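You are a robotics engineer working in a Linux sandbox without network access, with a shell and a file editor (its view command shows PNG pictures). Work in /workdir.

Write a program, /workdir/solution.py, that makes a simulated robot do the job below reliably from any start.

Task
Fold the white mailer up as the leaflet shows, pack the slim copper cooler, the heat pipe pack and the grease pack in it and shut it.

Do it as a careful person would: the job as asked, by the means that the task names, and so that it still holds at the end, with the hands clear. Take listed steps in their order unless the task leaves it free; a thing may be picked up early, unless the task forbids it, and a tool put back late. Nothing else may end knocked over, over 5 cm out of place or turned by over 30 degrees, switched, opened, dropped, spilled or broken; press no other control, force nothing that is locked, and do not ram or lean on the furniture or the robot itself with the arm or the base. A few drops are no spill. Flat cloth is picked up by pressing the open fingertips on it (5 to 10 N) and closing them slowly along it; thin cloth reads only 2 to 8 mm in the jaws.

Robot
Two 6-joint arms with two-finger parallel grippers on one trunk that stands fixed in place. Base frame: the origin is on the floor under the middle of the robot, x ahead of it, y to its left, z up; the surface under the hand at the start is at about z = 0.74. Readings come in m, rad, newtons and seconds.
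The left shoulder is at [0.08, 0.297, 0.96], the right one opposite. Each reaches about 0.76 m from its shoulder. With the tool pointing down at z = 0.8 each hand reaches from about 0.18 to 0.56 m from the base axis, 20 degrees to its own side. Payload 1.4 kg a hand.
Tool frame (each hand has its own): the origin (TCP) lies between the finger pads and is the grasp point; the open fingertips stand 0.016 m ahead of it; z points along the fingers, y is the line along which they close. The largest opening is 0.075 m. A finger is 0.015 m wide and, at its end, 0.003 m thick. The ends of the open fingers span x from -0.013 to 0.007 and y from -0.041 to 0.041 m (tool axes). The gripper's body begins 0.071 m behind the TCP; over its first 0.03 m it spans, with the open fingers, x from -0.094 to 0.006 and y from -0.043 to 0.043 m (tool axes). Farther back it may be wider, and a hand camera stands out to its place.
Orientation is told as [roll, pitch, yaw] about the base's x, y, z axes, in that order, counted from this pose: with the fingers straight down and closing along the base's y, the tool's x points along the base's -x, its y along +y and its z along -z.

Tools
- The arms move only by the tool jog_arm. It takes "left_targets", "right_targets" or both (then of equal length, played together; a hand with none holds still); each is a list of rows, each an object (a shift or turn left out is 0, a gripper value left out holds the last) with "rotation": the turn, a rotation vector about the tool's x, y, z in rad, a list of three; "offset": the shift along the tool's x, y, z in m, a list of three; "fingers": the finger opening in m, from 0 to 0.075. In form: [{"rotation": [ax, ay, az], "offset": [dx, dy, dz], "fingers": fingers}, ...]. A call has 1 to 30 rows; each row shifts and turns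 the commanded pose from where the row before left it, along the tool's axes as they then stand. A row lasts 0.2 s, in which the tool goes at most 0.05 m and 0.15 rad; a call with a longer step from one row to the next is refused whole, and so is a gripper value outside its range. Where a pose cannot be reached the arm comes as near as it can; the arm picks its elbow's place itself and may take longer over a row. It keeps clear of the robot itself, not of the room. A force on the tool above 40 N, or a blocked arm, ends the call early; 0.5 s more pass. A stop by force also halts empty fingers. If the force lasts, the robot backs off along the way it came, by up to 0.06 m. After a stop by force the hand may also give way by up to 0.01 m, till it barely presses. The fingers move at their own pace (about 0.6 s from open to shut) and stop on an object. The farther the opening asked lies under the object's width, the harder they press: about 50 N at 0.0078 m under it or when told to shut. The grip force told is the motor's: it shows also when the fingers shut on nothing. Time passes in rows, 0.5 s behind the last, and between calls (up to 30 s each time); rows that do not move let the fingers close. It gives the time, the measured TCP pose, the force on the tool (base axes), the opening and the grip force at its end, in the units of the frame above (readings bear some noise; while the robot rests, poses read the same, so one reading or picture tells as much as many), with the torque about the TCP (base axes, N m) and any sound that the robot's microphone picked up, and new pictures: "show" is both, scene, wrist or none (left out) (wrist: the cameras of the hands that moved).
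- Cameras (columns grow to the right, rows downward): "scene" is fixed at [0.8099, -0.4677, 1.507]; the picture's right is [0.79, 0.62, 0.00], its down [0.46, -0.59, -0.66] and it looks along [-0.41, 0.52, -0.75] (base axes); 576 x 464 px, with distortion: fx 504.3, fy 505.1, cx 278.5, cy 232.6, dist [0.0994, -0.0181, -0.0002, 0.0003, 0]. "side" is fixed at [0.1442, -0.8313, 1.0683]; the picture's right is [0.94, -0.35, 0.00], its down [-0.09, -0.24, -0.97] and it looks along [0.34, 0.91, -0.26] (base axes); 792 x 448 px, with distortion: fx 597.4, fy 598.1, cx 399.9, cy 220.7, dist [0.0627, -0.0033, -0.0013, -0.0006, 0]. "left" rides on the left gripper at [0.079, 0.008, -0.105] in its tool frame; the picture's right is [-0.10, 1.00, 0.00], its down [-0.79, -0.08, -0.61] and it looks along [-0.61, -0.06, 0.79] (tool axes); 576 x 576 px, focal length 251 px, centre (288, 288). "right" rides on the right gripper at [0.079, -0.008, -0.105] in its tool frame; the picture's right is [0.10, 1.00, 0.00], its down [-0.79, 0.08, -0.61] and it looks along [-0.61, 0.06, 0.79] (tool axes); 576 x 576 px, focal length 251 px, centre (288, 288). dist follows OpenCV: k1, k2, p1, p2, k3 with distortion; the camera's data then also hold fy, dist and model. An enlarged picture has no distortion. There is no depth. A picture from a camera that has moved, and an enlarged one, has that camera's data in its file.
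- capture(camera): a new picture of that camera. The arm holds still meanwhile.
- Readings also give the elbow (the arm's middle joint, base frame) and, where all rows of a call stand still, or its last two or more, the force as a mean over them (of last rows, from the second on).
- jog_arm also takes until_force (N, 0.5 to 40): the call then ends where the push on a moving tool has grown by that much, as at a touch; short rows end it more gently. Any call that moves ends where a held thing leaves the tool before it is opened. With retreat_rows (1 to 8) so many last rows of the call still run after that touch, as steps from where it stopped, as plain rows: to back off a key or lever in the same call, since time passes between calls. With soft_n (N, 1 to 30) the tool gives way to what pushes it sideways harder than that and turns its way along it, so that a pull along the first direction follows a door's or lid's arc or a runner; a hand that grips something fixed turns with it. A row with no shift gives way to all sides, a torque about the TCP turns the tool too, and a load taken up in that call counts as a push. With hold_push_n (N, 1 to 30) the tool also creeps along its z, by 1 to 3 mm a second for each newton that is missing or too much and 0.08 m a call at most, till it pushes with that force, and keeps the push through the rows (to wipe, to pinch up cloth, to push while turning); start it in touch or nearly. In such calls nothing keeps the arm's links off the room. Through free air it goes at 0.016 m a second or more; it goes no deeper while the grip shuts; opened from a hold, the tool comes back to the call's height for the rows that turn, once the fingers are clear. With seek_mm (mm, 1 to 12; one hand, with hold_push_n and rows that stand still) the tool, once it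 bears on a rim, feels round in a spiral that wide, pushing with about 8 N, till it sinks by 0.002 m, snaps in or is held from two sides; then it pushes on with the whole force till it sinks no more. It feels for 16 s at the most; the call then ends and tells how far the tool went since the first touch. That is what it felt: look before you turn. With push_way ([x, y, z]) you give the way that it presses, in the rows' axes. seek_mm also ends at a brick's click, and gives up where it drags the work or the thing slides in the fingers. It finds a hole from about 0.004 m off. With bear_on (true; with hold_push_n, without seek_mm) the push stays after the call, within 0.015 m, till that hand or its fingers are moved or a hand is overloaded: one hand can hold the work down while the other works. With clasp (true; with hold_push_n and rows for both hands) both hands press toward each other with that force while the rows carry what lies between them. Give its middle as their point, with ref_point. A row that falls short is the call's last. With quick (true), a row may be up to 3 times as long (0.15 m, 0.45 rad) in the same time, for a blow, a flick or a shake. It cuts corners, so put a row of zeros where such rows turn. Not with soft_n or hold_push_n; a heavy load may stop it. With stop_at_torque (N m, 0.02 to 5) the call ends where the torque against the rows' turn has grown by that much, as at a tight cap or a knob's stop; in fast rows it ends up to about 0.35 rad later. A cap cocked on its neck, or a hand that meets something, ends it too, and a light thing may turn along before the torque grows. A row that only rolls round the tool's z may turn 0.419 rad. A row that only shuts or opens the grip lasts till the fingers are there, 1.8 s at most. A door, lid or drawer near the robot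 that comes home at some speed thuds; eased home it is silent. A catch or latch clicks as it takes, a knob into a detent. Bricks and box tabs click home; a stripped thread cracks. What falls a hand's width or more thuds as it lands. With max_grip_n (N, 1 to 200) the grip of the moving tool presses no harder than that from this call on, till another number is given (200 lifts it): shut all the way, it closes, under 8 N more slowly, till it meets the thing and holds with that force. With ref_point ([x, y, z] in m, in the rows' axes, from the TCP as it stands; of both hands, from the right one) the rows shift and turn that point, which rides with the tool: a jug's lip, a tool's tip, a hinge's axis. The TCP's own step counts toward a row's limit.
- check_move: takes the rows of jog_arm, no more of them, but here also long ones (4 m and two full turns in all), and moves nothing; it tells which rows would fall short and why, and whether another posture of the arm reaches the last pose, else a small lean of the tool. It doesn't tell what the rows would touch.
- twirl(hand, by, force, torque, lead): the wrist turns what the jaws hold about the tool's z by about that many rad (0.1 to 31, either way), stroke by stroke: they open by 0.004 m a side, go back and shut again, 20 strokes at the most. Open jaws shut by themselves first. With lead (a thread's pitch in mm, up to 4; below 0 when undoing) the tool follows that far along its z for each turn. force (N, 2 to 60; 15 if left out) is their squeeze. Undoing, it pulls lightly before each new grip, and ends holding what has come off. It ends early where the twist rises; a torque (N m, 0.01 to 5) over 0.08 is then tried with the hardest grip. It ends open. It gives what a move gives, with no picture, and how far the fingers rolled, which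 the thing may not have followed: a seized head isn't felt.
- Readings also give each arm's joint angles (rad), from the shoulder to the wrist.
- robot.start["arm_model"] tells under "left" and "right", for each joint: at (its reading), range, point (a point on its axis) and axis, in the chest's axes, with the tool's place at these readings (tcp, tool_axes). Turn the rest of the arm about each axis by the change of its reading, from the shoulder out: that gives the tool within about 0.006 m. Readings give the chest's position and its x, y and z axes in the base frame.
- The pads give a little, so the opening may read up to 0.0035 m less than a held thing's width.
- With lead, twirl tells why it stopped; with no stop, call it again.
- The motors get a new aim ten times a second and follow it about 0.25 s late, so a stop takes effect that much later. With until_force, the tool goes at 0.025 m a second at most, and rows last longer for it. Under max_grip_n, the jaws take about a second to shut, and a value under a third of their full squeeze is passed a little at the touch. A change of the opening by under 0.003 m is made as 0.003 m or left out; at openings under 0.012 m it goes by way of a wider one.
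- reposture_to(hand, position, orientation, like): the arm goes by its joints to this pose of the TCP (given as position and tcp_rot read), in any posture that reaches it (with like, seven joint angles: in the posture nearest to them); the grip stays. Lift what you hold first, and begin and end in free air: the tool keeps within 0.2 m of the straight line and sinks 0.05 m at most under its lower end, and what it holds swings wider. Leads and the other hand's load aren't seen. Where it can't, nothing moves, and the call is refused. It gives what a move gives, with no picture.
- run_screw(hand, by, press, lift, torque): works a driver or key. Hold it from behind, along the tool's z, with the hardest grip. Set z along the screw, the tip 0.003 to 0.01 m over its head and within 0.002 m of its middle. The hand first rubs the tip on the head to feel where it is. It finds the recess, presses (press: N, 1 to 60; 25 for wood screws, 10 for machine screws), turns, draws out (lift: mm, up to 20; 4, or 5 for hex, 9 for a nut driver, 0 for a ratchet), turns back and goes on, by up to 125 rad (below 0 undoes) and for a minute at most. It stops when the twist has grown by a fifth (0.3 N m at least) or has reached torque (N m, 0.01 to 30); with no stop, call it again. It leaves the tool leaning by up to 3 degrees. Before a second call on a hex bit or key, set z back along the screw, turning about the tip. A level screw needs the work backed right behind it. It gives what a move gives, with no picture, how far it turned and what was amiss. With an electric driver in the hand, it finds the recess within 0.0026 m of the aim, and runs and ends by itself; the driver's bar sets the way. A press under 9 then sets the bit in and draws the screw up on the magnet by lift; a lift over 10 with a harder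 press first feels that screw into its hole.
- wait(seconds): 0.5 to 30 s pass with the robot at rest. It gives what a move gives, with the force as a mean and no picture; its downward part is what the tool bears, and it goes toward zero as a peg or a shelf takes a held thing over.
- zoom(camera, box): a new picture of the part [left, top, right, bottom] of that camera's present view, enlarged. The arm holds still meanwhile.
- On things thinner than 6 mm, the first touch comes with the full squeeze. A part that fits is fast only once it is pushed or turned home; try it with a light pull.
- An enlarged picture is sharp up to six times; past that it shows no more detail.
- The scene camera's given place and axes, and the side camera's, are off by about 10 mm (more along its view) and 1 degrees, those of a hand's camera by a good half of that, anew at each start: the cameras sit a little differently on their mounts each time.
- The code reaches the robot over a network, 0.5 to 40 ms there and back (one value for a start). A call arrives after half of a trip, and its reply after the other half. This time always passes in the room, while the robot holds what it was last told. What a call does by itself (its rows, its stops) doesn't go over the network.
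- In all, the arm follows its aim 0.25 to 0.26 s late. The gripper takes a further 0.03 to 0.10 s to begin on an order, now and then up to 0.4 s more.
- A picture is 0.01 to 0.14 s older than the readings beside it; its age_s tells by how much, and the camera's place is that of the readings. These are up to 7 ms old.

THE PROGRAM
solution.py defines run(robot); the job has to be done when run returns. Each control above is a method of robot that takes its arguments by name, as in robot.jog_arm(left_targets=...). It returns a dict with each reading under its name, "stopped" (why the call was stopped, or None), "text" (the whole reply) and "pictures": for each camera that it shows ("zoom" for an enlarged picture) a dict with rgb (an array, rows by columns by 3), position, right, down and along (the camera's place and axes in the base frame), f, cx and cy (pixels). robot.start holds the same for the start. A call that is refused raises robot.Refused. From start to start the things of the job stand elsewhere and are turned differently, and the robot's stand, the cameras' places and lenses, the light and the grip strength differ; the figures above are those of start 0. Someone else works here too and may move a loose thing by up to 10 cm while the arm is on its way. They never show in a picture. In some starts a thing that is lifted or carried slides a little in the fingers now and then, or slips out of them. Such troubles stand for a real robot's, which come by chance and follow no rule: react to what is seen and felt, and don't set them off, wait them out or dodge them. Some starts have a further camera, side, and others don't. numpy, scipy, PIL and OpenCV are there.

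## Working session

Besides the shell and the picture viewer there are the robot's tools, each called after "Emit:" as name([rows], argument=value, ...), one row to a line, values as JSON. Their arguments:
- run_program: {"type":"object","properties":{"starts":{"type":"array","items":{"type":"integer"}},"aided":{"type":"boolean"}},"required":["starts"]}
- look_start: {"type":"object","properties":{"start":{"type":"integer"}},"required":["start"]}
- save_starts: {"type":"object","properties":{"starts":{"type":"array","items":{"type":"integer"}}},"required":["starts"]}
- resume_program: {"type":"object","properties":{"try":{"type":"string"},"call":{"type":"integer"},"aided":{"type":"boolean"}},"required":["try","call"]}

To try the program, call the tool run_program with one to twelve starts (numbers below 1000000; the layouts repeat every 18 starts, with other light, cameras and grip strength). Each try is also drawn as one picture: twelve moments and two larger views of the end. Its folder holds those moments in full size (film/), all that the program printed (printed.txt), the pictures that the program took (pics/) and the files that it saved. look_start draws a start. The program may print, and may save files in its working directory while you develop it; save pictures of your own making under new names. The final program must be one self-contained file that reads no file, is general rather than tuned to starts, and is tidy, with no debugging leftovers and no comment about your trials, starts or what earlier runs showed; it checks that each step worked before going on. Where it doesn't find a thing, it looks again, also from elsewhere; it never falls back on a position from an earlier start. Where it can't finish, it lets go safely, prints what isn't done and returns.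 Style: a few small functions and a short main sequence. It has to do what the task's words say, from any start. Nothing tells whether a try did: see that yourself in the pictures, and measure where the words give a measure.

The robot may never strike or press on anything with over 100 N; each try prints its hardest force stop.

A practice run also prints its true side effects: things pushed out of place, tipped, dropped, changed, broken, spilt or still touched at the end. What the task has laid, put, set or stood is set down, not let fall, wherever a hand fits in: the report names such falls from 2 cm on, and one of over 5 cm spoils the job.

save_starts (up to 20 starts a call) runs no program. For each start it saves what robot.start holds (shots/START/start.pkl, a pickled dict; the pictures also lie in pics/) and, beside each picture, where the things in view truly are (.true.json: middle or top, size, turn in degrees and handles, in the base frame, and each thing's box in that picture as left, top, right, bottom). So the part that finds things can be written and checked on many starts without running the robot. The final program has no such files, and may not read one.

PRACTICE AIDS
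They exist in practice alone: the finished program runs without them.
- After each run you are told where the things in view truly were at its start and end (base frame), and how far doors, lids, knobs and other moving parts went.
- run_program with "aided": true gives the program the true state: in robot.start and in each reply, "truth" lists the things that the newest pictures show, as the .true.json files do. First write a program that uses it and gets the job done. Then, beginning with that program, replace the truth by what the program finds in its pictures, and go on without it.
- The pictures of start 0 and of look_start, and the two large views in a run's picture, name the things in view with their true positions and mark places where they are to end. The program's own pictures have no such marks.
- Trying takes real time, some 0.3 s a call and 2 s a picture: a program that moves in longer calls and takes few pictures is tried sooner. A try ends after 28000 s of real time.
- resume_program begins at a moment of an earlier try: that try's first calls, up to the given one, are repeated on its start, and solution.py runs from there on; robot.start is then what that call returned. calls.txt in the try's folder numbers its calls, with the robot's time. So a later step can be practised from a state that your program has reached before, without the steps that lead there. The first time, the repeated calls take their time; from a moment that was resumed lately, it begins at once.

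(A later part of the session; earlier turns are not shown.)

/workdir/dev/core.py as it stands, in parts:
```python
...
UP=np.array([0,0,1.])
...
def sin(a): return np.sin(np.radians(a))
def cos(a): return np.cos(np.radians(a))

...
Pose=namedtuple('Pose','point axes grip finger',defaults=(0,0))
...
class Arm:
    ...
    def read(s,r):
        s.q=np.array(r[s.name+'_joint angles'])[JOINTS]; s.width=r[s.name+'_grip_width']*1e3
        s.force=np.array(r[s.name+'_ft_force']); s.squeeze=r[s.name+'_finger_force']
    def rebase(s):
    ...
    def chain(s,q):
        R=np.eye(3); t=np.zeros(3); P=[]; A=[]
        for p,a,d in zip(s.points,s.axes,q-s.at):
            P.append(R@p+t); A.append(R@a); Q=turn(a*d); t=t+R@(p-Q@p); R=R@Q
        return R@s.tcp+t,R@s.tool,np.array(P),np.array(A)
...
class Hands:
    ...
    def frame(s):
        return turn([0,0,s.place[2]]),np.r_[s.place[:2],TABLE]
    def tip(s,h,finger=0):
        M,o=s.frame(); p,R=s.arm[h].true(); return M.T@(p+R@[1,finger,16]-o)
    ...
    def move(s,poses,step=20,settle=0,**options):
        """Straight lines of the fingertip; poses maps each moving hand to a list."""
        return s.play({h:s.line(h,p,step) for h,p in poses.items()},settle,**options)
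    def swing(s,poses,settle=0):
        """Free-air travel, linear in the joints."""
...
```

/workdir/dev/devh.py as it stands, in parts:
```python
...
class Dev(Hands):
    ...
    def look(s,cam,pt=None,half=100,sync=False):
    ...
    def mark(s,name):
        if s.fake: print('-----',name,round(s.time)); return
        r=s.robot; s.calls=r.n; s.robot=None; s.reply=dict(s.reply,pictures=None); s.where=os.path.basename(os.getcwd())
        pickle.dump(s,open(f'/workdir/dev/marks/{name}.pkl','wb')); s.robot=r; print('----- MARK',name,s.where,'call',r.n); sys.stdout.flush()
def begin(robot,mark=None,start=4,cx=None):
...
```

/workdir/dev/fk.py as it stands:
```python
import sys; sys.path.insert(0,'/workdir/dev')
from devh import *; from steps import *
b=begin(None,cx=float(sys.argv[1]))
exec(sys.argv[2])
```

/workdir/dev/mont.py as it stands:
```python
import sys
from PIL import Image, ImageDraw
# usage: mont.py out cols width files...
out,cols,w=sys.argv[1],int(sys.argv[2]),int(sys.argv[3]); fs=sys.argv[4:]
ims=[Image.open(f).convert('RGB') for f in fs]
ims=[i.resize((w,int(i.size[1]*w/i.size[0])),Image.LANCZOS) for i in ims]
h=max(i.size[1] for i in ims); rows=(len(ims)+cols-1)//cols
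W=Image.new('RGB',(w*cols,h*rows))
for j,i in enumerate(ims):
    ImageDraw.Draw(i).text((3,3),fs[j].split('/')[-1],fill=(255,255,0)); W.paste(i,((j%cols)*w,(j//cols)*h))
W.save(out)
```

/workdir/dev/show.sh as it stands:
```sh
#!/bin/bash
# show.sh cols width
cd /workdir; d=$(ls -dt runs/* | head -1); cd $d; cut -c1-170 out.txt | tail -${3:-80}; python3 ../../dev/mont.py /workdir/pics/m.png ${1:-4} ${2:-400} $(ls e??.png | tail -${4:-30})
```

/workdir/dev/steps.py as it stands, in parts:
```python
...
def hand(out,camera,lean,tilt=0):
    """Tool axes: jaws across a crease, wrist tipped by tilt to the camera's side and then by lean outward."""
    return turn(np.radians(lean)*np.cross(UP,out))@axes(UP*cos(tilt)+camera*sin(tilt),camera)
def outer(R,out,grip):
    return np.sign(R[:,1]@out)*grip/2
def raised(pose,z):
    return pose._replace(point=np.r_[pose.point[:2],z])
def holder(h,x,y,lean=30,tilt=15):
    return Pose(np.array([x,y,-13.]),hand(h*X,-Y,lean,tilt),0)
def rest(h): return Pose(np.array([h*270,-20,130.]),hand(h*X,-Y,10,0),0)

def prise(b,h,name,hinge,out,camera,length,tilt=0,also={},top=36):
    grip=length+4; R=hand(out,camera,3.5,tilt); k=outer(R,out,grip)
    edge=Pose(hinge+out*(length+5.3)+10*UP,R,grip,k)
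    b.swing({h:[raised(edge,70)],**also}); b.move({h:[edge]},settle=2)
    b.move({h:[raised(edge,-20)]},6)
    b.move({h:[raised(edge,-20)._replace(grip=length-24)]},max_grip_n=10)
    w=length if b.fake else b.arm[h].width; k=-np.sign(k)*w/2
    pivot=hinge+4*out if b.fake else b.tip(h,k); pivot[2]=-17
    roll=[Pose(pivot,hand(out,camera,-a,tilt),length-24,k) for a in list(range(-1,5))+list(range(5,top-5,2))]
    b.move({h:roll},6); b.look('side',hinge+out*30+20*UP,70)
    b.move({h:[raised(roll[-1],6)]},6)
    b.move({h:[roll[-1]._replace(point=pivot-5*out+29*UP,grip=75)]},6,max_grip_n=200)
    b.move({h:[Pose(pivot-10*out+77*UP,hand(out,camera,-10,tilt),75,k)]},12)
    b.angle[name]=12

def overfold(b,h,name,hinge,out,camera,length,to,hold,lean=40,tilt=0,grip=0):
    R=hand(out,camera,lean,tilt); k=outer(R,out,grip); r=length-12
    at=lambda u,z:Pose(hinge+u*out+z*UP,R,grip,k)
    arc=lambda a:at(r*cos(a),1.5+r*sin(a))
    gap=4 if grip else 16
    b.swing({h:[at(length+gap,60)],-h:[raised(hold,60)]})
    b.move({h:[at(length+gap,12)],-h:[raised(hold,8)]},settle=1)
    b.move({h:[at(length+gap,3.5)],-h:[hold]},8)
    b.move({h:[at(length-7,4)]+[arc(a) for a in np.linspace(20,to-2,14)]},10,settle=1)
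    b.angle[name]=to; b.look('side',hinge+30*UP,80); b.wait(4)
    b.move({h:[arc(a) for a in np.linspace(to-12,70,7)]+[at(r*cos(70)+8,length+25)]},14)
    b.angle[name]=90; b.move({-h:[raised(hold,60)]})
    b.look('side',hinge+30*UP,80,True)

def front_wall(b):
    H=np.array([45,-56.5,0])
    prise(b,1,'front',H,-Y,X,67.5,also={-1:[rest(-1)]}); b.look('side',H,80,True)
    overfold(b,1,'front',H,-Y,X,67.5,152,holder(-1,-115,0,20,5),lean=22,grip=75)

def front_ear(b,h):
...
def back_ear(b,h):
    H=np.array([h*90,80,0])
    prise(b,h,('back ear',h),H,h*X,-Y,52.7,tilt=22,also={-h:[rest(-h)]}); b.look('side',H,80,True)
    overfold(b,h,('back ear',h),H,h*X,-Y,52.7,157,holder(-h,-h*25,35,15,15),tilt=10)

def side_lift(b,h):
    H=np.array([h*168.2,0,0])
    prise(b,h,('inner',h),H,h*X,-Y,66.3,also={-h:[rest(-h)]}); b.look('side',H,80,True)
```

```bash
cd /workdir; cat runs/026_start4/out.txt; cat > dev/stiff.py <<'E'
import sys; sys.path.insert(0,'/workdir/dev')
from devh import *
b=begin(None); a=b.arm[1]; L=pickle.load(open('runs/026_start4/L.pkl','rb')); D=[];T=[]
for l in L:
    aim,q,F,M=l[1]; p,R,P,A=a.chain(q); D.append(aim-q); T.append((A*(np.cross((p-P)/1e3,F)+M)).sum(1))
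D=np.array(D);T=np.array(T); np.set_printoptions(precision=3)
for j in range(6):
    c=np.polyfit(D[:,j],T[:,j],1); print(j,c,np.std(T[:,j]-np.polyval(c,D[:,j])),np.degrees([D[:,j].min(),D[:,j].max()]))
E
python3 dev/stiff.py
```

```text
4 [152.   79.3   4.6] [95.7 79.4 11. ] [-1.3  1.2  3.6]
-2 [150.7  80.3   1.2] [94.4 80.3  7.8] [-1.4  1.8  7.6]
-8 [151.   79.6   0.1] [94.7 79.6  6.6] [0.2 0.3 9.3]
-14 [151.   79.7  -0.6] [94.7 79.7  5.9] [ 0.6 -1.2 13.3]
-20 [150.2  79.8  -0.6] [93.8 79.8  6. ] [ 0.4 -3.  16.6]
6 [149.4  79.5  -0.3] [93.  79.3  5.2] [ 5. -9. 15.] [ -8. -38.  -1.]
5 [149.5  79.4  -0.3] [93.  79.3  4.5] [ 4. -9. 14.] [ -9. -33.  -1.]
4 [149.2  79.1  -0.8] [92.6 79.   2.5] [ 5. -9. 14.] [ -8. -35.  -3.]
3 [149.3  79.1  -0.8] [92.7 79.   1.9] [  5. -10.  14.] [-12. -25.   1.]
2 [148.3  78.8  -0.8] [91.6 78.5  1.5] [ 7. -9. 15.] [-8. 18. 13.]
1 [148.6  79.4  -0.3] [92.  79.2  1.8] [  7. -10.  14.] [-9. 40. 22.]
0 [148.   79.3   0.7] [91.3 78.9  1.7] [  7. -10.  15.] [-10.  42.  20.]
-1 [148.2  79.2   1.8] [91.5 78.7  1.4] [  8. -10.  14.] [-10.  42.  25.]
-2 [148.3  79.8   3.1] [91.6 79.2  1.7] [ 7. -9. 15.] [-9. 43. 26.]
-3 [147.8  79.4   4.1] [91.1 78.7  1.6] [ 7. -9. 16.] [-11.  43.  24.]
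-4 [148.   79.9   4.6] [91.3 79.1  1.6] [ 7. -9. 16.] [-12.  47.  25.]
4 [242.4  -1.5   2.5] [172.6  -1.2  11.2] [0.7 0.5 3.6]
-2 [242.3  -1.   -0.8] [172.6  -0.8   7.9] [0.6 0.3 6.6]
-8 [241.7  -1.1  -1.5] [172.   -1.    7.3] [ 0.2 -0.5 10. ]
-14 [241.9  -1.5  -2. ] [172.1  -1.4   6.7] [ 0.7 -2.6 13.9]
-20 [241.1  -1.5  -2.4] [171.4  -1.3   6.4] [ 1.8 -2.9 18.3]
6 [241.6  -1.1  -1.9] [171.6  -0.7   4.7] [ 3. -6. 15.] [  7. -40.   7.]
5 [242.   -1.3  -1.9] [171.9  -0.8   3.7] [ 3. -6. 14.] [ 10. -37.   5.]
4 [242.2  -1.3  -2.1] [172.   -0.6   1.7] [ 1. -6. 15.] [  8. -37.   2.]
3 [242.2  -1.8  -2.4] [172.   -1.2   0.2] [ 2. -5. 14.] [ -4. -35.   9.]
2 [242.   -1.4  -2.4] [171.7  -0.8  -0.2] [ 3. -5. 15.] [ 9. -9.  6.]
1 [241.6  -1.2  -2. ] [171.3  -0.6   0. ] [ 5. -5. 14.] [ 4. 26.  5.]
0 [241.3   1.8  -1.3] [171.    2.2   0. ] [ 6. -5. 15.] [-1. 57. 11.]
-1 [241.5   2.6  -0.2] [171.2   2.8  -0.5] [ 6. -5. 16.] [-2. 58. 10.]
-2 [241.3   3.5   0.4] [171.    3.7  -0.6] [ 6. -4. 17.] [-0. 57. 12.]
-3 [240.9   4.1   1.9] [170.6   3.9  -0.6] [ 7. -4. 17.] [-1. 62. 11.]
-4 [240.7   4.7   3.4] [170.5   4.5  -0.3] [ 5. -2. 18.] [-2. 72.  7.]
4 [  46.8 -134.6    4.2] [ 46.3 -63.6  12.9] [-0.9  1.6  3.2]
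-2 [  46.5 -134.4    0.4] [ 46.  -63.5   9.3] [-0.7 -0.5  7.3]
-8 [  46.6 -135.1   -0.2] [ 46.  -64.2   8.6] [ 0.6 -0.7 10.3]
-14 [  46.7 -134.6   -0.9] [ 46.4 -63.7   8. ] [ 3.6 -1.  14.6]
-20 [  46.3 -134.4   -0.9] [ 46.  -63.5   8. ] [ 4.4 -2.5 18.8]
6 [  46.7 -133.5   -0.9] [ 46.1 -62.3   6.3] [ 6. -4. 14.] [-38.   2.  -8.]
5 [  47.1 -134.    -0.8] [ 46.5 -62.7   4.8] [ 6. -4. 13.] [-41.   7.  -4.]
4 [  46.7 -133.9   -0.8] [ 46.  -62.5   3.3] [ 7. -4. 15.] [-36.   5.  -9.]
3 [  47.  -133.5   -1.1] [ 46.6 -62.    1.6] [ 5. -4. 14.] [-34.   4.  -7.]
2 [  46.8 -134.2   -1. ] [ 46.2 -62.7   1.1] [ 6. -6. 13.] [28. 11. -2.]
1 [  47.3 -134.    -1.1] [ 46.8 -62.5   0.7] [ 5. -7. 14.] [56. -1. -9.]
0 [  46.9 -133.5    0.2] [ 46.4 -62.    1. ] [ 6. -7. 14.] [ 54.   0. -10.]
-1 [  47.1 -133.7    1. ] [ 46.7 -62.2   0.7] [ 4. -7. 15.] [55. -3. -7.]
-2 [  46.7 -134.2    2.9] [ 46.5 -62.8   1. ] [ 5. -8. 16.] [61. -3. -3.]
-3 [  46.2 -134.5    3.7] [ 46.1 -63.1   0.9] [ 5. -7. 16.] [ 60.  -5. -11.]
-4 [  45.9 -134.3    5.2] [ 46.1 -63.    0.5] [ 4. -7. 16.] [64. -5. -8.]
0 [-47.412  -0.108] 0.26835977049962384 [-1.382  1.163]
1 [-46.717  -0.324] 0.7297778852629107 [-1.567  4.884]
2 [-86.007   0.3  ] 0.6325427769828701 [-1.223  1.578]
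3 [-25.671   0.1  ] 0.8706091596552111 [-4.972  1.41 ]
4 [-2.949  0.047] 0.11584293136767744 [-2.64   2.389]
5 [-12.768  -0.005] 0.06682787636740188 [-1.918  1.839]
```

```bash
cd /workdir; python3 - <<'E'
s=open('dev/steps.py').read()
i=s.index('def prise'); j=s.index('def overfold')
s=s[:i]+'''def prise(b,h,name,hinge,out,camera,length,tilt=0,also={},top=34):
    grip=length+4; k=outer(hand(out,camera,0,tilt),out,grip); axis=b.frame()[0]@np.cross(UP,out)
    at=lambda lean,z,grip=grip:Pose(hinge+out*(length+4)+z*UP+camera*(z<0)*tilt/5,hand(out,camera,lean,tilt),grip,k)
    b.swing({h:[at(4.5,60)],**also}); b.move({h:[at(4.5,8)]},settle=2)
    b.move({h:[at(4.5,-18)]},8); free=b.arm[h].moment@axis
    for lean in np.arange(1.8,-3,-0.8):
        b.move({h:[at(lean,-18)]},6); print('   lean',round(lean,1),np.round((b.arm[h].moment@axis-free)/grip*1e3,1))
        if (b.arm[h].moment@axis-free)/grip*1e3>8 or b.fake: break
    b.move({h:[at(lean,-18,length-24)]},max_grip_n=10)
    w=length if b.fake else b.arm[h].width; k=-np.sign(k)*w/2
    pivot=hinge+4*out if b.fake else b.tip(h,k); pivot[2]=-17; pivot+=camera*tilt/5
    roll=[Pose(pivot,hand(out,camera,-a,tilt),length-24,k) for a in list(range(0,5))+list(range(5,top-3,2))]
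    b.move({h:roll},6); b.look('side',hinge+out*30+20*UP,70)
    b.move({h:[raised(roll[-1],10),Pose(pivot-10*out+77*UP,hand(out,camera,-20,tilt),75,k)]},30,max_grip_n=200)
    b.angle[name]=14

'''+s[j:]
s=s.replace("H=np.array([h*90,80,0])","H=np.array([h*90,76,0])").replace("tilt=22","tilt=15")
open('dev/steps.py','w').write(s)
s=open('dev/core.py').read()
s=s.replace("s.squeeze=r[","s.moment=np.array(r[s.name+'_moment']); s.squeeze=r[")
open('dev/core.py','w').write(s)
E
python3 dev/fk.py 359 "back_ear(b,1); back_ear(b,-1)" | grep -E ":|---|UNR"
cat > solution.py <<'E'
import sys; sys.path.insert(0,'/workdir/dev')
from devh import *; from steps import *
def run(robot):
    b=begin(robot)
    back_ear(b,1); b.mark('be1'); back_ear(b,-1); b.mark('be2')
    side_lift(b,1); side_lift(b,-1); b.mark('sl')
    front_wall(b); b.mark('fw'); front_ear(b,1); b.mark('fe1'); front_ear(b,-1); b.mark('fe2')
E
cat > dev/o.sh <<'E'
#!/bin/bash
cd /workdir; d=$(ls -d runs/* | tail -1); echo $d; grep -E "${1:-.}" $d/out.txt | cut -c1-${2:-140}
E
chmod +x dev/o.sh
```

```text
(no output)
```

Emit:
run_program(starts=[4], aided=true)

```text
start 4: the program ran to its end; ended at 201 s after 197 calls; force stops 0; side effects: none; picture: runs/027_start4/film.png
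truly, at the start (base frame, m): white mailer middle [0.359, 0.013, 0.741], turned -90.0 degrees; slim copper cooler middle [0.464, 0.322, 0.748], turned 128.0 degrees; white mailer inside top [0.363, 0.013, 0.743], turned -90.0 degrees; heat pipe pack middle [0.448, -0.297, 0.748], turned -32.0 degrees; grease pack middle [0.633, 0.233, 0.748], turned -173.0 degrees; white mailer right outer wall middle [0.358, -0.115, 0.741], turned to -0.0 degrees (shut 90.0, open 0.0); white mailer right front ear middle [0.269, -0.101, 0.741], turned to -0.0 degrees (shut 90.0, open 0.0); white mailer right wall top middle [0.358, -0.152, 0.741], turned to 0.0 degrees (shut 90.0, open 0.0); white mailer right inner wall middle [0.358, -0.189, 0.741], turned to 0.0 degrees (shut 90.0, open 0.0); white mailer right back ear middle [0.448, -0.103, 0.741], turned to 0.0 degrees (shut 90.0, open 0.0); white mailer front wall middle [0.269, 0.014, 0.741], turned to 0.0 degrees (shut 90.0, open 0.0); white mailer back wall middle [0.45, 0.012, 0.741], turned to -0.0 degrees (shut 90.0, open 0.0); white mailer right lid wing middle [0.538, -0.096, 0.741], turned to 0.0 degrees (shut 90.0, open 0.0); white mailer left front ear middle [0.271, 0.129, 0.741], turned to -0.0 degrees (shut 90.0, open 0.0); white mailer lid middle [0.539, 0.011, 0.741], turned to -0.0 degrees (shut 90.0, open 0.0); white mailer left outer wall middle [0.361, 0.14, 0.741], turned to -0.0 degrees (shut 90.0, open 0.0)
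truly, at the end (base frame, m): white mailer middle [0.381, -0.002, 0.741], turned -84.0 degrees; slim copper cooler middle [0.464, 0.322, 0.748], turned 128.0 degrees; white mailer inside top [0.385, -0.001, 0.743], turned -84.0 degrees; heat pipe pack middle [0.448, -0.297, 0.748], turned -32.0 degrees; grease pack middle [0.633, 0.233, 0.748], turned -173.0 degrees; white mailer left outer wall middle [0.368, 0.125, 0.741], turned to -0.0 degrees (shut 90.0, open 0.0); white mailer left wall top middle [0.364, 0.162, 0.742], turned to 0.7 degrees (shut 90.0, open 0.0); white mailer left front ear middle [0.28, 0.103, 0.744], turned to 0.3 degrees (shut 90.0, open 0.0); white mailer left inner wall middle [0.36, 0.198, 0.748], turned to 9.8 degrees (shut 90.0, open 0.0); white mailer right outer wall middle [0.394, -0.129, 0.742], turned to 0.0 degrees (shut 90.0, open 0.0); white mailer back wall middle [0.471, 0.008, 0.741], turned to -0.0 degrees (shut 90.0, open 0.0); white mailer left back ear middle [0.46, 0.096, 0.767], turned to 92.3 degrees (shut 90.0, open 0.0); white mailer front wall middle [0.291, -0.011, 0.744], turned to 4.3 degrees (shut 90.0, open 0.0); white mailer right back ear middle [0.481, -0.107, 0.742], turned to 0.0 degrees (shut 90.0, open 0.0); white mailer right front ear middle [0.304, -0.125, 0.744], turned to -0.2 degrees (shut 90.0, open 0.0); white mailer right wall top middle [0.398, -0.166, 0.742], turned to -0.0 degrees (shut 90.0, open 0.0)
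truly, parts that move: white mailer right outer wall turns from 90 (shut) to 0 (open) degrees: -0 at the start, -0 to -0 on the way, 0 at the end; white mailer right front ear turns from 90 (shut) to 0 (open) degrees: -0 at the start, -0.2 to -0 on the way, -0.2 at the end; white mailer right wall top turns from 90 (shut) to 0 (open) degrees: 0 at the start, -0.2 to 4.7 on the way, -0 at the end; white mailer right inner wall turns from 90 (shut) to 0 (open) degrees: 0 at the start, 0 to 26.6 on the way, 9.5 at the end; white mailer right back ear turns from 90 (shut) to 0 (open) degrees: 0 at the start, 0 to 0.1 on the way, 0 at the end; white mailer front wall turns from 90 (shut) to 0 (open) degrees: 0 at the start, 0 to 4.3 on the way, 4.3 at the end; white mailer back wall turns from 90 (shut) to 0 (open) degrees: -0 at the start, -0 to -0 on the way, -0 at the end; white mailer right lid wing turns from 90 (shut) to 0 (open) degrees: 0 at the start, 0 to 0 on the way, 0 at the end
```

```bash
cd /workdir; dev/o.sh ">>|MARK|SHORT|STOP|UNR|lean|-1[78]\.\]"
```

```text
runs/027_start4
R [147.  73. -18.] e [-0.5  1.3 17.5] F [ 2. -0. 15.] w 57.0/0 t 7
R [147.  73. -18.] e [-0.4  0.7 17.6] F [ 6. -5. 12.] w 57.0/0 t 8
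   lean 1.8 12.0
R [147.  73. -18.] e [-1.6  1.5 17.9] F [ 5. -7. 11.] w 52.1/6 t 14
R [ 91.  72. -17.] e [-5.7  4.8 16. ] F [ 8. -7.  7.] w 28.7/0 t 18
  >> e01  | ([0.361, 0.011, 0.742], -90.0, 0)
  >> e02  | ([0.36, 0.014, 0.742], -90.0, 0)
  >> e03  | ([0.36, 0.014, 0.741], -90.0, 0)
  >> e04  | ([0.36, 0.014, 0.741], -90.0, 0)
----- MARK be1 027_start4 call 39
L [-147.   73.  -18.] e [ 0.2  2.3 17.6] F [ 1. -0. 15.] w 57.2/0 t 46
L [-147.   73.  -18.] e [ 1.2  1.6 17.2] F [-6. -8. 14.] w 57.2/0 t 47
   lean 1.8 10.5
L [-147.   73.  -18.] e [ 2.6  2.7 18. ] F [-6. -8. 12.] w 52.1/7 t 53
L [-90.  73. -17.] e [ 1.1  4.2 20.5] F [-6. -6. 10.] w 46.5/7 t 57
  >> e05 be-=32 | ([0.361, 0.014, 0.742], -91.0, 0)
  >> e06 be-=11 | ([0.36, 0.009, 0.742], -92.0, 0)
  >> e07 be-=158 | ([0.36, 0.01, 0.741], -92.0, 0)
  >> e08 be-=93 | ([0.36, 0.01, 0.741], -92.0, 0)
----- MARK be2 027_start4 call 78
R [238.   0. -18.] e [ 1.1 -3.7 15.6] F [ 1. -4. 17.] w 70.1/0 t 86
R [238.   0. -18.] e [ 1.3 -3.8 16.1] F [ 5. -6. 13.] w 69.9/0 t 87
   lean 1.8 10.7
R [238.   0. -18.] e [ 0.7 -3.9 16.1] F [ 4. -5. 14.] w 64.2/12 t 92
R [172.  -3. -17.] e [-0.3 -0.9 19.5] F [ 4. -5. 11.] w 61.0/8 t 97
  >> e09 i+=27 t+=5 | ([0.36, 0.009, 0.742], -91.0, 0)
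  >> e10 i+=10 t+=1 | ([0.361, 0.012, 0.741], -92.0, 0)
L [-238.    0.  -18.] e [ 0.5 -3.5 15.7] F [-0.  0. 16.] w 69.9/0 t 105
L [-238.    0.  -18.] e [ 1.8 -3.3 16.1] F [-2. -5. 14.] w 70.1/0 t 106
   lean 1.8 7.7
L [-238.    0.  -18.] e [ 1.3 -3.8 16.2] F [-4. -6. 14.] w 70.1/0 t 107
   lean 1.0 11.1
L [-238.    0.  -18.] e [ 1.9 -3.2 16.3] F [-4. -5. 14.] w 66.1/9 t 112
L [-168.   -3.  -17.] e [ 0.1 -0.5 19.1] F [-4. -5. 12.] w 60.4/8 t 117
  >> e11 be-=92 i+=10 i-=26 t+=1 t-=6 | ([0.361, 0.011, 0.742], -92.0, 0)
  >> e12 be-=92 i+=10 i-=10 t+=1 t-=1 | ([0.362, 0.006, 0.742], -91.0, 0)
----- MARK sl 027_start4 call 120
R [  45. -128.  -18.] e [-0.  -1.2 16.6] F [ 3. -2. 17.] w 71.6/0 t 126
R [  45. -128.  -18.] e [-0.  -0.3 17.2] F [ 5. -6. 13.] w 71.4/0 t 127
   lean 1.8 15.2
R [  45. -128.  -18.] e [-0.4 -0.1 17.3] F [ 5. -6. 13.] w 67.6/8 t 133
R [ 44. -59. -17.] e [-0.4  3.2 14.9] F [ 5. -6.  7.] w 44.5/0 t 137
  >> e13 F=2 i+=10 i-=10 t+=1 t-=1 | ([0.36, 0.006, 0.742], -92.0, 0)
  >> e14 F=2 i+=10 i-=10 t+=1 t-=1 | ([0.361, 0.006, 0.742], -92.0, 0)
  >> e15 F=4 be-=92 i-=10 t-=1 | ([0.381, -0.002, 0.742], -84.0, 0)
  >> e16 F=4 be-=92 i-=10 t-=1 w-=1 | ([0.381, -0.002, 0.742], -84.0, 0)
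----- MARK fw 027_start4 call 159
  >> e17 F=4 be-=92 i+=10 t-=1 | ([0.381, -0.002, 0.741], -84.0, 0)
  >> e18 F=4 be-=92 i+=10 t-=1 | ([0.381, -0.002, 0.742], -84.0, 0)
----- MARK fe1 027_start4 call 178
  >> e19 F=4 be-=92 i-=10 t-=1 | ([0.381, -0.002, 0.741], -84.0, 0)
  >> e20 F=4 be-=92 i-=10 t-=1 | ([0.381, -0.002, 0.741], -84.0, 0)
----- MARK fe2 027_start4 call 197
```

```bash
cd /workdir; python3 - <<'E'
s=open('dev/steps.py').read()
i=s.index('def prise'); j=s.index('def overfold')
s=s[:i]+'''def prise(b,h,name,hinge,out,camera,length,tilt=0,also={},top=34):
    for attempt in range(4):
        if prise1(b,h,name,hinge,out,camera,length,tilt,also,top): return
        b.look('side',hinge,80,True)
def prise1(b,h,name,hinge,out,camera,length,tilt,also,top):
    grip=length-3; shut=length-28; k=outer(hand(out,camera,0,tilt),out,grip); axis=b.frame()[0]@np.cross(UP,out)
    at=lambda lean,z,grip=grip:Pose(hinge+out*(length+4)+z*UP+camera*(z<0)*tilt/5,hand(out,camera,lean,tilt),grip,k)
    b.swing({h:[at(5,60)],**also}); b.move({h:[at(5,8)]},settle=2)
    b.move({h:[at(5,-18)]},8); free=b.arm[h].moment@axis
    for lean in np.arange(2.8,-3,-0.6):
        b.move({h:[at(lean,-18)]},6); print('   lean',round(lean,1),np.round((b.arm[h].moment@axis-free)/grip*1e3,1))
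        if (b.arm[h].moment@axis-free)/grip*1e3>7 or b.fake: break
    b.move({h:[at(lean,-18,shut)]},max_grip_n=10)
    w=length-7 if b.fake else b.arm[h].width; k=-np.sign(k)*w/2
    pivot=hinge+7*out if b.fake else b.tip(h,k); pivot[2]=-17; pivot+=camera*tilt/5
    roll=[Pose(pivot,hand(out,camera,-a,tilt),shut,k) for a in range(0,top-3,2)]
    b.move({h:roll},6); b.look('side',hinge+out*30+20*UP,70); held=b.fake or b.arm[h].width>shut+3
    b.move({h:[raised(roll[-1],12),Pose(pivot-10*out+77*UP,hand(out,camera,-20,tilt),75,k)]},30,max_grip_n=200)
    b.angle[name]=14; return held

'''+s[j:]
open('dev/steps.py','w').write(s)
E
```

```text
(no output)
```

Emit:
run_program(starts=[4], aided=true)

```text
start 4: the program ran to its end; ended at 220 s after 223 calls; force stops 0; side effects: none; picture: runs/028_start4/film.png
truly, at the start (base frame, m): white mailer middle [0.359, 0.013, 0.741], turned -90.0 degrees; slim copper cooler middle [0.464, 0.322, 0.748], turned 128.0 degrees; white mailer inside top [0.363, 0.013, 0.743], turned -90.0 degrees; heat pipe pack middle [0.448, -0.297, 0.748], turned -32.0 degrees; grease pack middle [0.633, 0.233, 0.748], turned -173.0 degrees; white mailer right outer wall middle [0.358, -0.115, 0.741], turned to -0.0 degrees (shut 90.0, open 0.0); white mailer right front ear middle [0.269, -0.101, 0.741], turned to -0.0 degrees (shut 90.0, open 0.0); white mailer right wall top middle [0.358, -0.152, 0.741], turned to 0.0 degrees (shut 90.0, open 0.0); white mailer right inner wall middle [0.358, -0.189, 0.741], turned to 0.0 degrees (shut 90.0, open 0.0); white mailer right back ear middle [0.448, -0.103, 0.741], turned to 0.0 degrees (shut 90.0, open 0.0); white mailer front wall middle [0.269, 0.014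, 0.741], turned to 0.0 degrees (shut 90.0, open 0.0); white mailer back wall middle [0.45, 0.012, 0.741], turned to -0.0 degrees (shut 90.0, open 0.0); white mailer right lid wing middle [0.538, -0.096, 0.741], turned to 0.0 degrees (shut 90.0, open 0.0); white mailer left front ear middle [0.271, 0.129, 0.741], turned to -0.0 degrees (shut 90.0, open 0.0); white mailer lid middle [0.539, 0.011, 0.741], turned to -0.0 degrees (shut 90.0, open 0.0); white mailer left outer wall middle [0.361, 0.14, 0.741], turned to -0.0 degrees (shut 90.0, open 0.0)
truly, at the end (base frame, m): white mailer middle [0.385, 0.01, 0.742], turned -82.0 degrees; slim copper cooler middle [0.464, 0.322, 0.748], turned 128.0 degrees; white mailer inside top [0.389, 0.01, 0.743], turned -82.0 degrees; heat pipe pack middle [0.448, -0.297, 0.748], turned -32.0 degrees; grease pack middle [0.633, 0.233, 0.748], turned -173.0 degrees; white mailer left outer wall middle [0.368, 0.136, 0.742], turned to 0.0 degrees (shut 90.0, open 0.0); white mailer left front ear middle [0.282, 0.112, 0.748], turned to -0.9 degrees (shut 90.0, open 0.0); white mailer left wall top middle [0.363, 0.173, 0.742], turned to 0.0 degrees (shut 90.0, open 0.0); white mailer right back ear middle [0.485, -0.067, 0.767], turned to 91.6 degrees (shut 90.0, open 0.0); white mailer left inner wall middle [0.358, 0.209, 0.747], turned to 9.8 degrees (shut 90.0, open 0.0); white mailer right outer wall middle [0.401, -0.117, 0.742], turned to 0.1 degrees (shut 90.0, open 0.0); white mailer back wall middle [0.475, 0.022, 0.742], turned to -0.0 degrees (shut 90.0, open 0.0); white mailer front wall middle [0.296, -0.002, 0.748], turned to 11.7 degrees (shut 90.0, open 0.0); white mailer left back ear middle [0.461, 0.11,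 0.767], turned to 91.4 degrees (shut 90.0, open 0.0); white mailer right front ear middle [0.312, -0.116, 0.748], turned to -0.0 degrees (shut 90.0, open 0.0); white mailer right wall top middle [0.406, -0.154, 0.742], turned to -1.1 degrees (shut 90.0, open 0.0)
truly, parts that move: white mailer right outer wall turns from 90 (shut) to 0 (open) degrees: -0 at the start, -0 to 0.3 on the way, 0.1 at the end; white mailer right front ear turns from 90 (shut) to 0 (open) degrees: -0 at the start, -0 to -0 on the way, -0 at the end; white mailer right wall top turns from 90 (shut) to 0 (open) degrees: 0 at the start, -1.1 to 2.1 on the way, -1.1 at the end; white mailer right inner wall turns from 90 (shut) to 0 (open) degrees: 0 at the start, 0 to 30.2 on the way, 8.2 at the end; white mailer right back ear turns from 90 (shut) to 0 (open) degrees: 0 at the start, 0 to 158 on the way, 91.6 at the end; white mailer front wall turns from 90 (shut) to 0 (open) degrees: 0 at the start, 0 to 36.5 on the way, 11.7 at the end; white mailer back wall turns from 90 (shut) to 0 (open) degrees: -0 at the start, -0.9 to -0 on the way, -0 at the end; white mailer right lid wing turns from 90 (shut) to 0 (open) degrees: 0 at the start, 0 to 0.1 on the way, 0.1 at the end
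```

```bash
cd /workdir; dev/o.sh ">>|MARK|SHORT|STOP|UNR|lean|-17\.\]|/[1-9]"  | grep -v "w 0.0"
```

```text
runs/028_start4
   lean 2.8 8.5
R [147.  73. -18.] e [-1.   2.3 17.3] F [ 5. -6. 11.] w 43.5/8 t 13
R [ 99.  72. -17.] e [-3.7  3.7 23. ] F [ 6. -8.  9.] w 43.3/7 t 17
  >> e01 be+=33 | ([0.359, 0.012, 0.742], -90.0, 0)
  >> e02 be+=8 | ([0.358, 0.025, 0.742], -89.0, 0)
  >> e03 be+=158 | ([0.359, 0.025, 0.741], -89.0, 0)
  >> e04 be+=92 | ([0.359, 0.025, 0.741], -89.0, 0)
----- MARK be1 028_start4 call 39
   lean 2.8 7.9
L [-147.   73.  -18.] e [ 0.7  2.1 17.6] F [-5. -5. 13.] w 42.0/10 t 53
L [-100.   72.  -17.] e [ 3.   4.5 23.5] F [-6. -8. 11.] w 42.0/9 t 57
  >> e05 be+=92 be-=33 | ([0.358, 0.027, 0.742], -90.0, 0)
  >> e06 be-=9 | ([0.356, 0.012, 0.742], -90.0, 0)
  >> e07 be+=92 be-=157 | ([0.356, 0.012, 0.741], -91.0, 0)
  >> e08 be+=92 be-=92 | ([0.357, 0.012, 0.741], -91.0, 0)
----- MARK be2 028_start4 call 78
   lean 2.8 2.4
   lean 2.2 7.8
R [238.   0. -18.] e [ 0.6 -3.7 16.2] F [ 4. -6. 14.] w 57.4/11 t 93
R [179.  -4. -17.] e [-1.9  0.1 21.7] F [ 4. -5. 14.] w 57.4/11 t 97
  >> e09 be+=92 i+=30 t+=2 | ([0.355, 0.01, 0.742], -90.0, 0)
  >> e10 be+=92 be-=92 i+=8 t+=-1 | ([0.358, 0.024, 0.742], -91.0, 0)
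   lean 2.8 1.5
   lean 2.2 2.5
   lean 1.6 8.5
L [-238.    0.  -18.] e [ 1.9 -1.2 16.4] F [-3. -7. 14.] w 58.9/10 t 113
L [-176.   -1.  -17.] e [ 0.7  0.  20.9] F [-2. -5. 14.] w 58.7/9 t 117
  >> e11 be-=92 i+=8 i-=30 t+=-1 t-=2 | ([0.355, 0.026, 0.742], -92.0, 0)
  >> e12 be-=91 i+=8 i-=10 t+=-1 t-=-1 | ([0.357, 0.016, 0.742], -91.0, 0)
----- MARK sl 028_start4 call 124
   lean 2.8 5.6
   lean 2.2 9.1
R [  45. -128.  -18.] e [ 0.9 -2.  17.4] F [ 4. -4. 13.] w 57.4/9 t 134
R [ 45. -69. -17.] e [-0.5  1.3 16.5] F [ 3. -2.  8.] w 39.9/0 t 138
  >> e13 B=-1 F=3 be+=92 i+=8 i-=10 t+=-1 t-=-1 | ([0.352, 0.016, 0.742], -91.0, 1)
  >> e14 F=6 be+=92 i+=8 i-=10 t+=-1 t-=-1 | ([0.36, 0.016, 0.742], -91.0, 0)
   lean 2.8 8.8
R [  45. -128.  -18.] e [ 1.1 -1.6 16.7] F [ 4. -6. 14.] w 61.0/10 t 152
R [ 46. -67. -17.] e [ 0.3  2.  22. ] F [ 5. -7. 11.] w 60.8/10 t 157
  >> e15 F=36 be+=92 i+=8 i-=10 t+=-1 t-=-1 | ([0.358, 0.016, 0.741], -91.0, 0)
  >> e16 F=13 be+=92 i+=8 i-=10 t+=-1 t-=-1 | ([0.363, 0.016, 0.742], -91.0, 0)
  >> e17 F=14 be+=92 be-=91 fe-=1 i-=10 t+=-1 | ([0.385, 0.009, 0.742], -83.0, 0)
  >> e18 F=14 be-=91 fe-=1 i-=10 t+=-1 w-=1 | ([0.384, 0.01, 0.742], -82.0, 0)
----- MARK fw 028_start4 call 185
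  >> e19 F=14 be+=92 be-=91 fe-=1 i+=8 t+=-1 | ([0.384, 0.01, 0.741], -82.0, 0)
  >> e20 F=14 be+=92 be-=91 fe-=1 i+=8 t+=-1 | ([0.384, 0.01, 0.742], -82.0, 0)
----- MARK fe1 028_start4 call 204
  >> e21 F=12 be+=92 be-=91 fe-=-1 i-=10 t+=-1 | ([0.385, 0.01, 0.741], -82.0, 0)
  >> e22 F=12 be+=92 be-=91 fe-=-1 i-=10 t+=-1 | ([0.385, 0.01, 0.742], -82.0, 0)
----- MARK fe2 028_start4 call 223
```

```bash
cd /workdir; grep -A14 "e16" runs/028_start4/out.txt | cut -c1-120; cd runs/028_start4; python3 ../../dev/mont.py /workdir/pics/m.png 4 400 e13.png e15.png e16.png e17.png; ls film | head -20
```

```text
  >> e16 F=13 be+=92 i+=8 i-=10 t+=-1 t-=-1 | ([0.363, 0.016, 0.742], -91.0, 0)
R [  45. -128.   60.] e [ 1.5 -2.  -2. ] F [-7.  3. -2.] w 74.7/0 t 160
L [-115.    0.   60.] e [ 4.2 -2.  -1.7] F [0. 0. 4.] w 0.0/42 t 160
R [  45. -128.   12.] e [ 0.3 -0.3 -0.5] F [ 6. -2.  2.] w 74.7/0 t 162
L [-115.    0.    8.] e [ 1.4 -2.4 -0.1] F [ 1. -2. -2.] w 0.0/41 t 162
R [  45. -128.    4.] e [ 0.6 -1.8 -1. ] F [ 1. -0.  3.] w 74.7/0 t 164
L [-115.    0.  -13.] e [ 4.7 -1.7 14.7] F [-4. -3. 15.] w 0.0/42 t 164
R [45. -8. 29.] e [ 0.4 -1.4 -0.4] F [ 5. -4. -0.] w 74.7/0 t 169
  >> e17 F=14 be+=92 be-=91 fe-=1 i-=10 t+=-1 | ([0.385, 0.009, 0.742], -83.0, 0)
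R [ 45. -83.  92.] e [ 1.3 -0.3 -3.1] F [ 1.  2. -3.] w 74.7/0 t 176
L [-115.    0.   60.] e [ 6.2 -3.3  1.7] F [-1.  0. -5.] w 0.0/42 t 178
  >> e18 F=14 be-=91 fe-=1 i-=10 t+=-1 w-=1 | ([0.384, 0.01, 0.742], -82.0, 0)
----- MARK fw 028_start4 call 185
R [122. -84. 110.] e [ 2.   0.  -1.7] F [-2.  7. -1.] w 0.0/44 t 180
L [-35.  10. 110.] e [-0.8 -3.9 -0.8] F [-6. -7. -1.] w 0.0/41 t 180
00_0s.png
01_19s.png
02_30s.png
03_53s.png
04_65s.png
05_82s.png
06_98s.png
07_122s.png
08_142s.png
09_173s.png
10_194s.png
11_220s.png
```

View /workdir/pics/m.png

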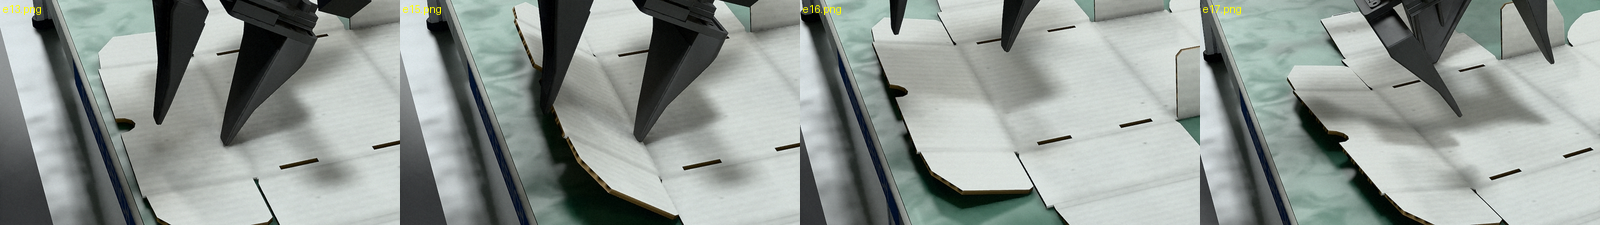

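```bash
cd /workdir; python3 - <<'E'
s=open('dev/steps.py').read()
s=s.replace("""    b.move({h:[raised(roll[-1],12),Pose(pivot-10*out+77*UP,hand(out,camera,-20,tilt),75,k)]},30,max_grip_n=200)
""","""    z=(b.tip(h,k)[2] if held and not b.fake else 6)+1; loose=raised(roll[-1],z)
    b.move({h:[loose,loose,loose._replace(grip=length),raised(loose,z+3)._replace(grip=length),raised(loose,50)._replace(grip=length)]},24,max_grip_n=200)
""")
open('dev/steps.py','w').write(s)
E
cat > solution.py <<'E'
import sys; sys.path.insert(0,'/workdir/dev')
from devh import *; from steps import *
def run(robot):
    b=begin(robot,'sl')
    H=np.array([45,-56.5,0])
    prise(b,1,'front',H,-Y,X,67.5,also={-1:[rest(-1)]}); b.look('side',H,80,True); b.mark('fp')
    h=1; hinge=H; out=-Y; length=67.5; grip=75; hold=holder(-1,-115,0,20,5)
    R=hand(out,X,22,0); k=outer(R,out,grip); r=length-12
    at=lambda u,z:Pose(hinge+u*out+z*UP,R,grip,k)
    arc=lambda a:at(r*cos(a),1.5+r*sin(a))
    gap=4
    b.swing({h:[at(length+gap,60)],-h:[raised(hold,60)]})
    b.move({h:[at(length+gap,12)],-h:[raised(hold,8)]},settle=1)
    b.move({h:[at(length+gap,3.5)],-h:[hold]},8); b.look('side',[45,-110,20],50)
    for p in [at(length-2,4),at(length-7,4)]+[arc(a) for a in (12,20,30,40,50,60)]:
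        b.move({h:[p]},10); b.look('side',[45,-100,25],50)
E
```

```text
(no output)
```

Emit:
resume_program(try="028_start4", call=124, aided=true)

```text
start 4: the program ran to its end; ended at 155 s after 55 calls; force stops 0; side effects: parcel left side is still touched; picture: runs/029_start4/film.png
truly, at the start (base frame, m): white mailer middle [0.359, 0.013, 0.741], turned -90.0 degrees; slim copper cooler middle [0.464, 0.322, 0.748], turned 128.0 degrees; white mailer inside top [0.363, 0.013, 0.743], turned -90.0 degrees; heat pipe pack middle [0.448, -0.297, 0.748], turned -32.0 degrees; grease pack middle [0.633, 0.233, 0.748], turned -173.0 degrees; white mailer right outer wall middle [0.358, -0.115, 0.741], turned to -0.0 degrees (shut 90.0, open 0.0); white mailer right front ear middle [0.269, -0.101, 0.741], turned to -0.0 degrees (shut 90.0, open 0.0); white mailer right wall top middle [0.358, -0.152, 0.741], turned to 0.0 degrees (shut 90.0, open 0.0); white mailer right inner wall middle [0.358, -0.189, 0.741], turned to 0.0 degrees (shut 90.0, open 0.0); white mailer right back ear middle [0.448, -0.103, 0.741], turned to 0.0 degrees (shut 90.0, open 0.0); white mailer front wall middle [0.269, 0.014, 0.741], turned to 0.0 degrees (shut 90.0, open 0.0); white mailer back wall middle [0.45, 0.012, 0.741], turned to -0.0 degrees (shut 90.0, open 0.0); white mailer right lid wing middle [0.538, -0.096, 0.741], turned to 0.0 degrees (shut 90.0, open 0.0); white mailer left front ear middle [0.271, 0.129, 0.741], turned to -0.0 degrees (shut 90.0, open 0.0); white mailer lid middle [0.539, 0.011, 0.741], turned to -0.0 degrees (shut 90.0, open 0.0); white mailer left outer wall middle [0.361, 0.14, 0.741], turned to -0.0 degrees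 (shut 90.0, open 0.0)
truly, at the end (base frame, m): white mailer middle [0.388, 0.008, 0.742], turned -84.0 degrees; slim copper cooler middle [0.464, 0.322, 0.748], turned 128.0 degrees; white mailer inside top [0.392, 0.009, 0.743], turned -84.0 degrees; heat pipe pack middle [0.448, -0.297, 0.748], turned -32.0 degrees; grease pack middle [0.633, 0.233, 0.748], turned -173.0 degrees; white mailer left outer wall middle [0.375, 0.135, 0.741], turned to -0.0 degrees (shut 90.0, open 0.0); white mailer left wall top middle [0.371, 0.172, 0.741], turned to 0.1 degrees (shut 90.0, open 0.0); white mailer front wall middle [0.299, -0.001, 0.748], turned to 11.1 degrees (shut 90.0, open 0.0); white mailer left inner wall middle [0.367, 0.208, 0.747], turned to 9.7 degrees (shut 90.0, open 0.0); white mailer left front ear middle [0.288, 0.114, 0.748], turned to 0.8 degrees (shut 90.0, open 0.0); white mailer left back ear middle [0.467, 0.106, 0.767], turned to 91.4 degrees (shut 90.0, open 0.0); white mailer right front ear middle [0.312, -0.115, 0.748], turned to -0.0 degrees (shut 90.0, open 0.0); white mailer right outer wall middle [0.401, -0.119, 0.742], turned to 0.1 degrees (shut 90.0, open 0.0); white mailer back wall middle [0.478, 0.018, 0.741], turned to -0.0 degrees (shut 90.0, open 0.0); white mailer right wall top middle [0.405, -0.156, 0.742], turned to -1.2 degrees (shut 90.0, open 0.0); white mailer left lid wing middle [0.555, 0.134, 0.742], turned to 1.0 degrees (shut 90.0, open 0.0)
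truly, parts that move: white mailer right outer wall turns from 90 (shut) to 0 (open) degrees: -0 at the start, -0 to 0.2 on the way, 0.1 at the end; white mailer right front ear turns from 90 (shut) to 0 (open) degrees: -0 at the start, -0 to -0 on the way, -0 at the end; white mailer right wall top turns from 90 (shut) to 0 (open) degrees: 0 at the start, -1.2 to 2.1 on the way, -1.2 at the end; white mailer right inner wall turns from 90 (shut) to 0 (open) degrees: 0 at the start, 0 to 30.2 on the way, 8.3 at the end; white mailer right back ear turns from 90 (shut) to 0 (open) degrees: 0 at the start, 0 to 158 on the way, 91.7 at the end; white mailer front wall turns from 90 (shut) to 0 (open) degrees: 0 at the start, 0 to 31.4 on the way, 11.1 at the end; white mailer back wall turns from 90 (shut) to 0 (open) degrees: -0 at the start, -0.2 to 0.9 on the way, -0 at the end; white mailer right lid wing turns from 90 (shut) to 0 (open) degrees: 0 at the start, 0 to 0.1 on the way, 0.1 at the end
```

```bash
cd /workdir; dev/show.sh 5 330 42 10 | sed -E 's/(be|i|t)[+-]=-?[0-9]+ //g'
```

```text
R [  45. -128.   60.] e [ 1.  -4.4 -1.8] F [ 6. -3.  1.] w 64.6/0 t 122
L [-270.  -20.  130.] e [-0.5 -5.2 -1.5] F [-0.  7. -1.] w 0.0/45 t 122
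R [  45. -128.    8.] e [1.  1.7 1.1] F [ 1. -1. -2.] w 64.6/0 t 125
R [  45. -128.  -18.] e [ 1.5 -1.6 17.2] F [ 3. -1. 17.] w 64.6/0 t 126
R [  45. -128.  -18.] e [ 2.8 -0.8 17. ] F [ 6. -4. 13.] w 64.6/0 t 127
   lean 2.8 5.7
R [  45. -128.  -18.] e [ 2.4 -0.7 17.2] F [ 4. -3. 12.] w 64.6/0 t 128
   lean 2.2 7.1
R [  45. -128.  -18.] e [ 2.1 -0.7 17.4] F [ 3. -4. 13.] w 60.4/11 t 134
R [ 47. -66. -17.] e [ 0.7  1.4 22. ] F [ 6. -6. 10.] w 60.4/11 t 138
  >> e01 F=31 | ([0.356, 0.016, 0.741], -91.0, 0)
R [ 47. -66.  50.] e [-0.2 -1.  -1.8] F [ 0. -1. -3.] w 67.3/0 t 140
  >> e02 F=8 | ([0.37, 0.018, 0.742], -90.0, 0)
----- MARK fp 029_start4 call 146
R [  45. -128.   60.] e [ 0.6 -3.2 -0.9] F [-7.  3. -2.] w 75.0/0 t 143
L [-115.    0.   60.] e [ 0.  -2.8 -2.2] F [0. 0. 3.] w 0.0/44 t 143
R [  45. -128.   12.] e [ 2.6 -1.7 -1.6] F [ 3. -2.  1.] w 75.0/0 t 145
L [-115.    0.    8.] e [-2.1 -3.7 -1.7] F [-2. -6.  2.] w 0.0/45 t 145
R [  45. -128.    4.] e [ 1.5 -2.  -0.8] F [ 1. -0.  3.] w 75.0/0 t 146
L [-115.    0.  -13.] e [ 2.7 -4.  14.1] F [-4.  0. 16.] w 0.0/45 t 146
  >> e03 F=8 | ([0.371, 0.015, 0.741], -90.0, 0)
R [  45. -122.    4.] e [-0.6 -0.1  0.1] F [ 5. -3.  2.] w 75.0/0 t 147
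  >> e04 F=8 | ([0.371, 0.015, 0.741], -90.0, 0)
R [  45. -117.    4.] e [ 1.4 -2.8 -1.1] F [ 6. -4.  3.] w 75.0/0 t 148
  >> e05 F=8 | ([0.372, 0.015, 0.741], -90.0, 0)
R [  45. -111.   13.] e [ 4.2 -4.5 -5. ] F [ 1. -2. -6.] w 75.0/0 t 150
  >> e06 F=11 | ([0.374, 0.013, 0.742], -89.0, 0)
R [  45. -109.   20.] e [ 4.5 -5.6 -6.4] F [-0. -0. -6.] w 75.0/0 t 151
  >> e07 F=14 o-=1 w-=1 | ([0.375, 0.013, 0.744], -89.0, 1)
R [  45. -105.   29.] e [ 6.6 -6.9 -6.3] F [-0. -2. -6.] w 75.0/0 t 152
  >> e08 F=16 fe-=2 o-=4 w-=3 | ([0.377, 0.012, 0.747], -88.0, 4)
R [ 45. -99.  37.] e [ 6.8 -9.9 -7.4] F [ 1. -2. -6.] w 75.0/0 t 153
  >> e09 F=18 fe-=4 o-=6 w-=3 | ([0.378, 0.011, 0.751], -87.0, 6)
R [ 45. -92.  44.] e [ 10.6 -11.3  -8.8] F [-0. -2. -7.] w 75.0/0 t 154
  >> e10 B=1 F=20 fe-=5 o-=7 w-=4 | ([0.383, 0.01, 0.753], -86.0, 7)
R [ 45. -84.  50.] e [ 6.4 -8.5 -3.1] F [-1. -1. -4.] w 75.0/0 t 155
  >> e11 F=11 fe-=1 w-=1 | ([0.388, 0.008, 0.742], -84.0, 0)
```

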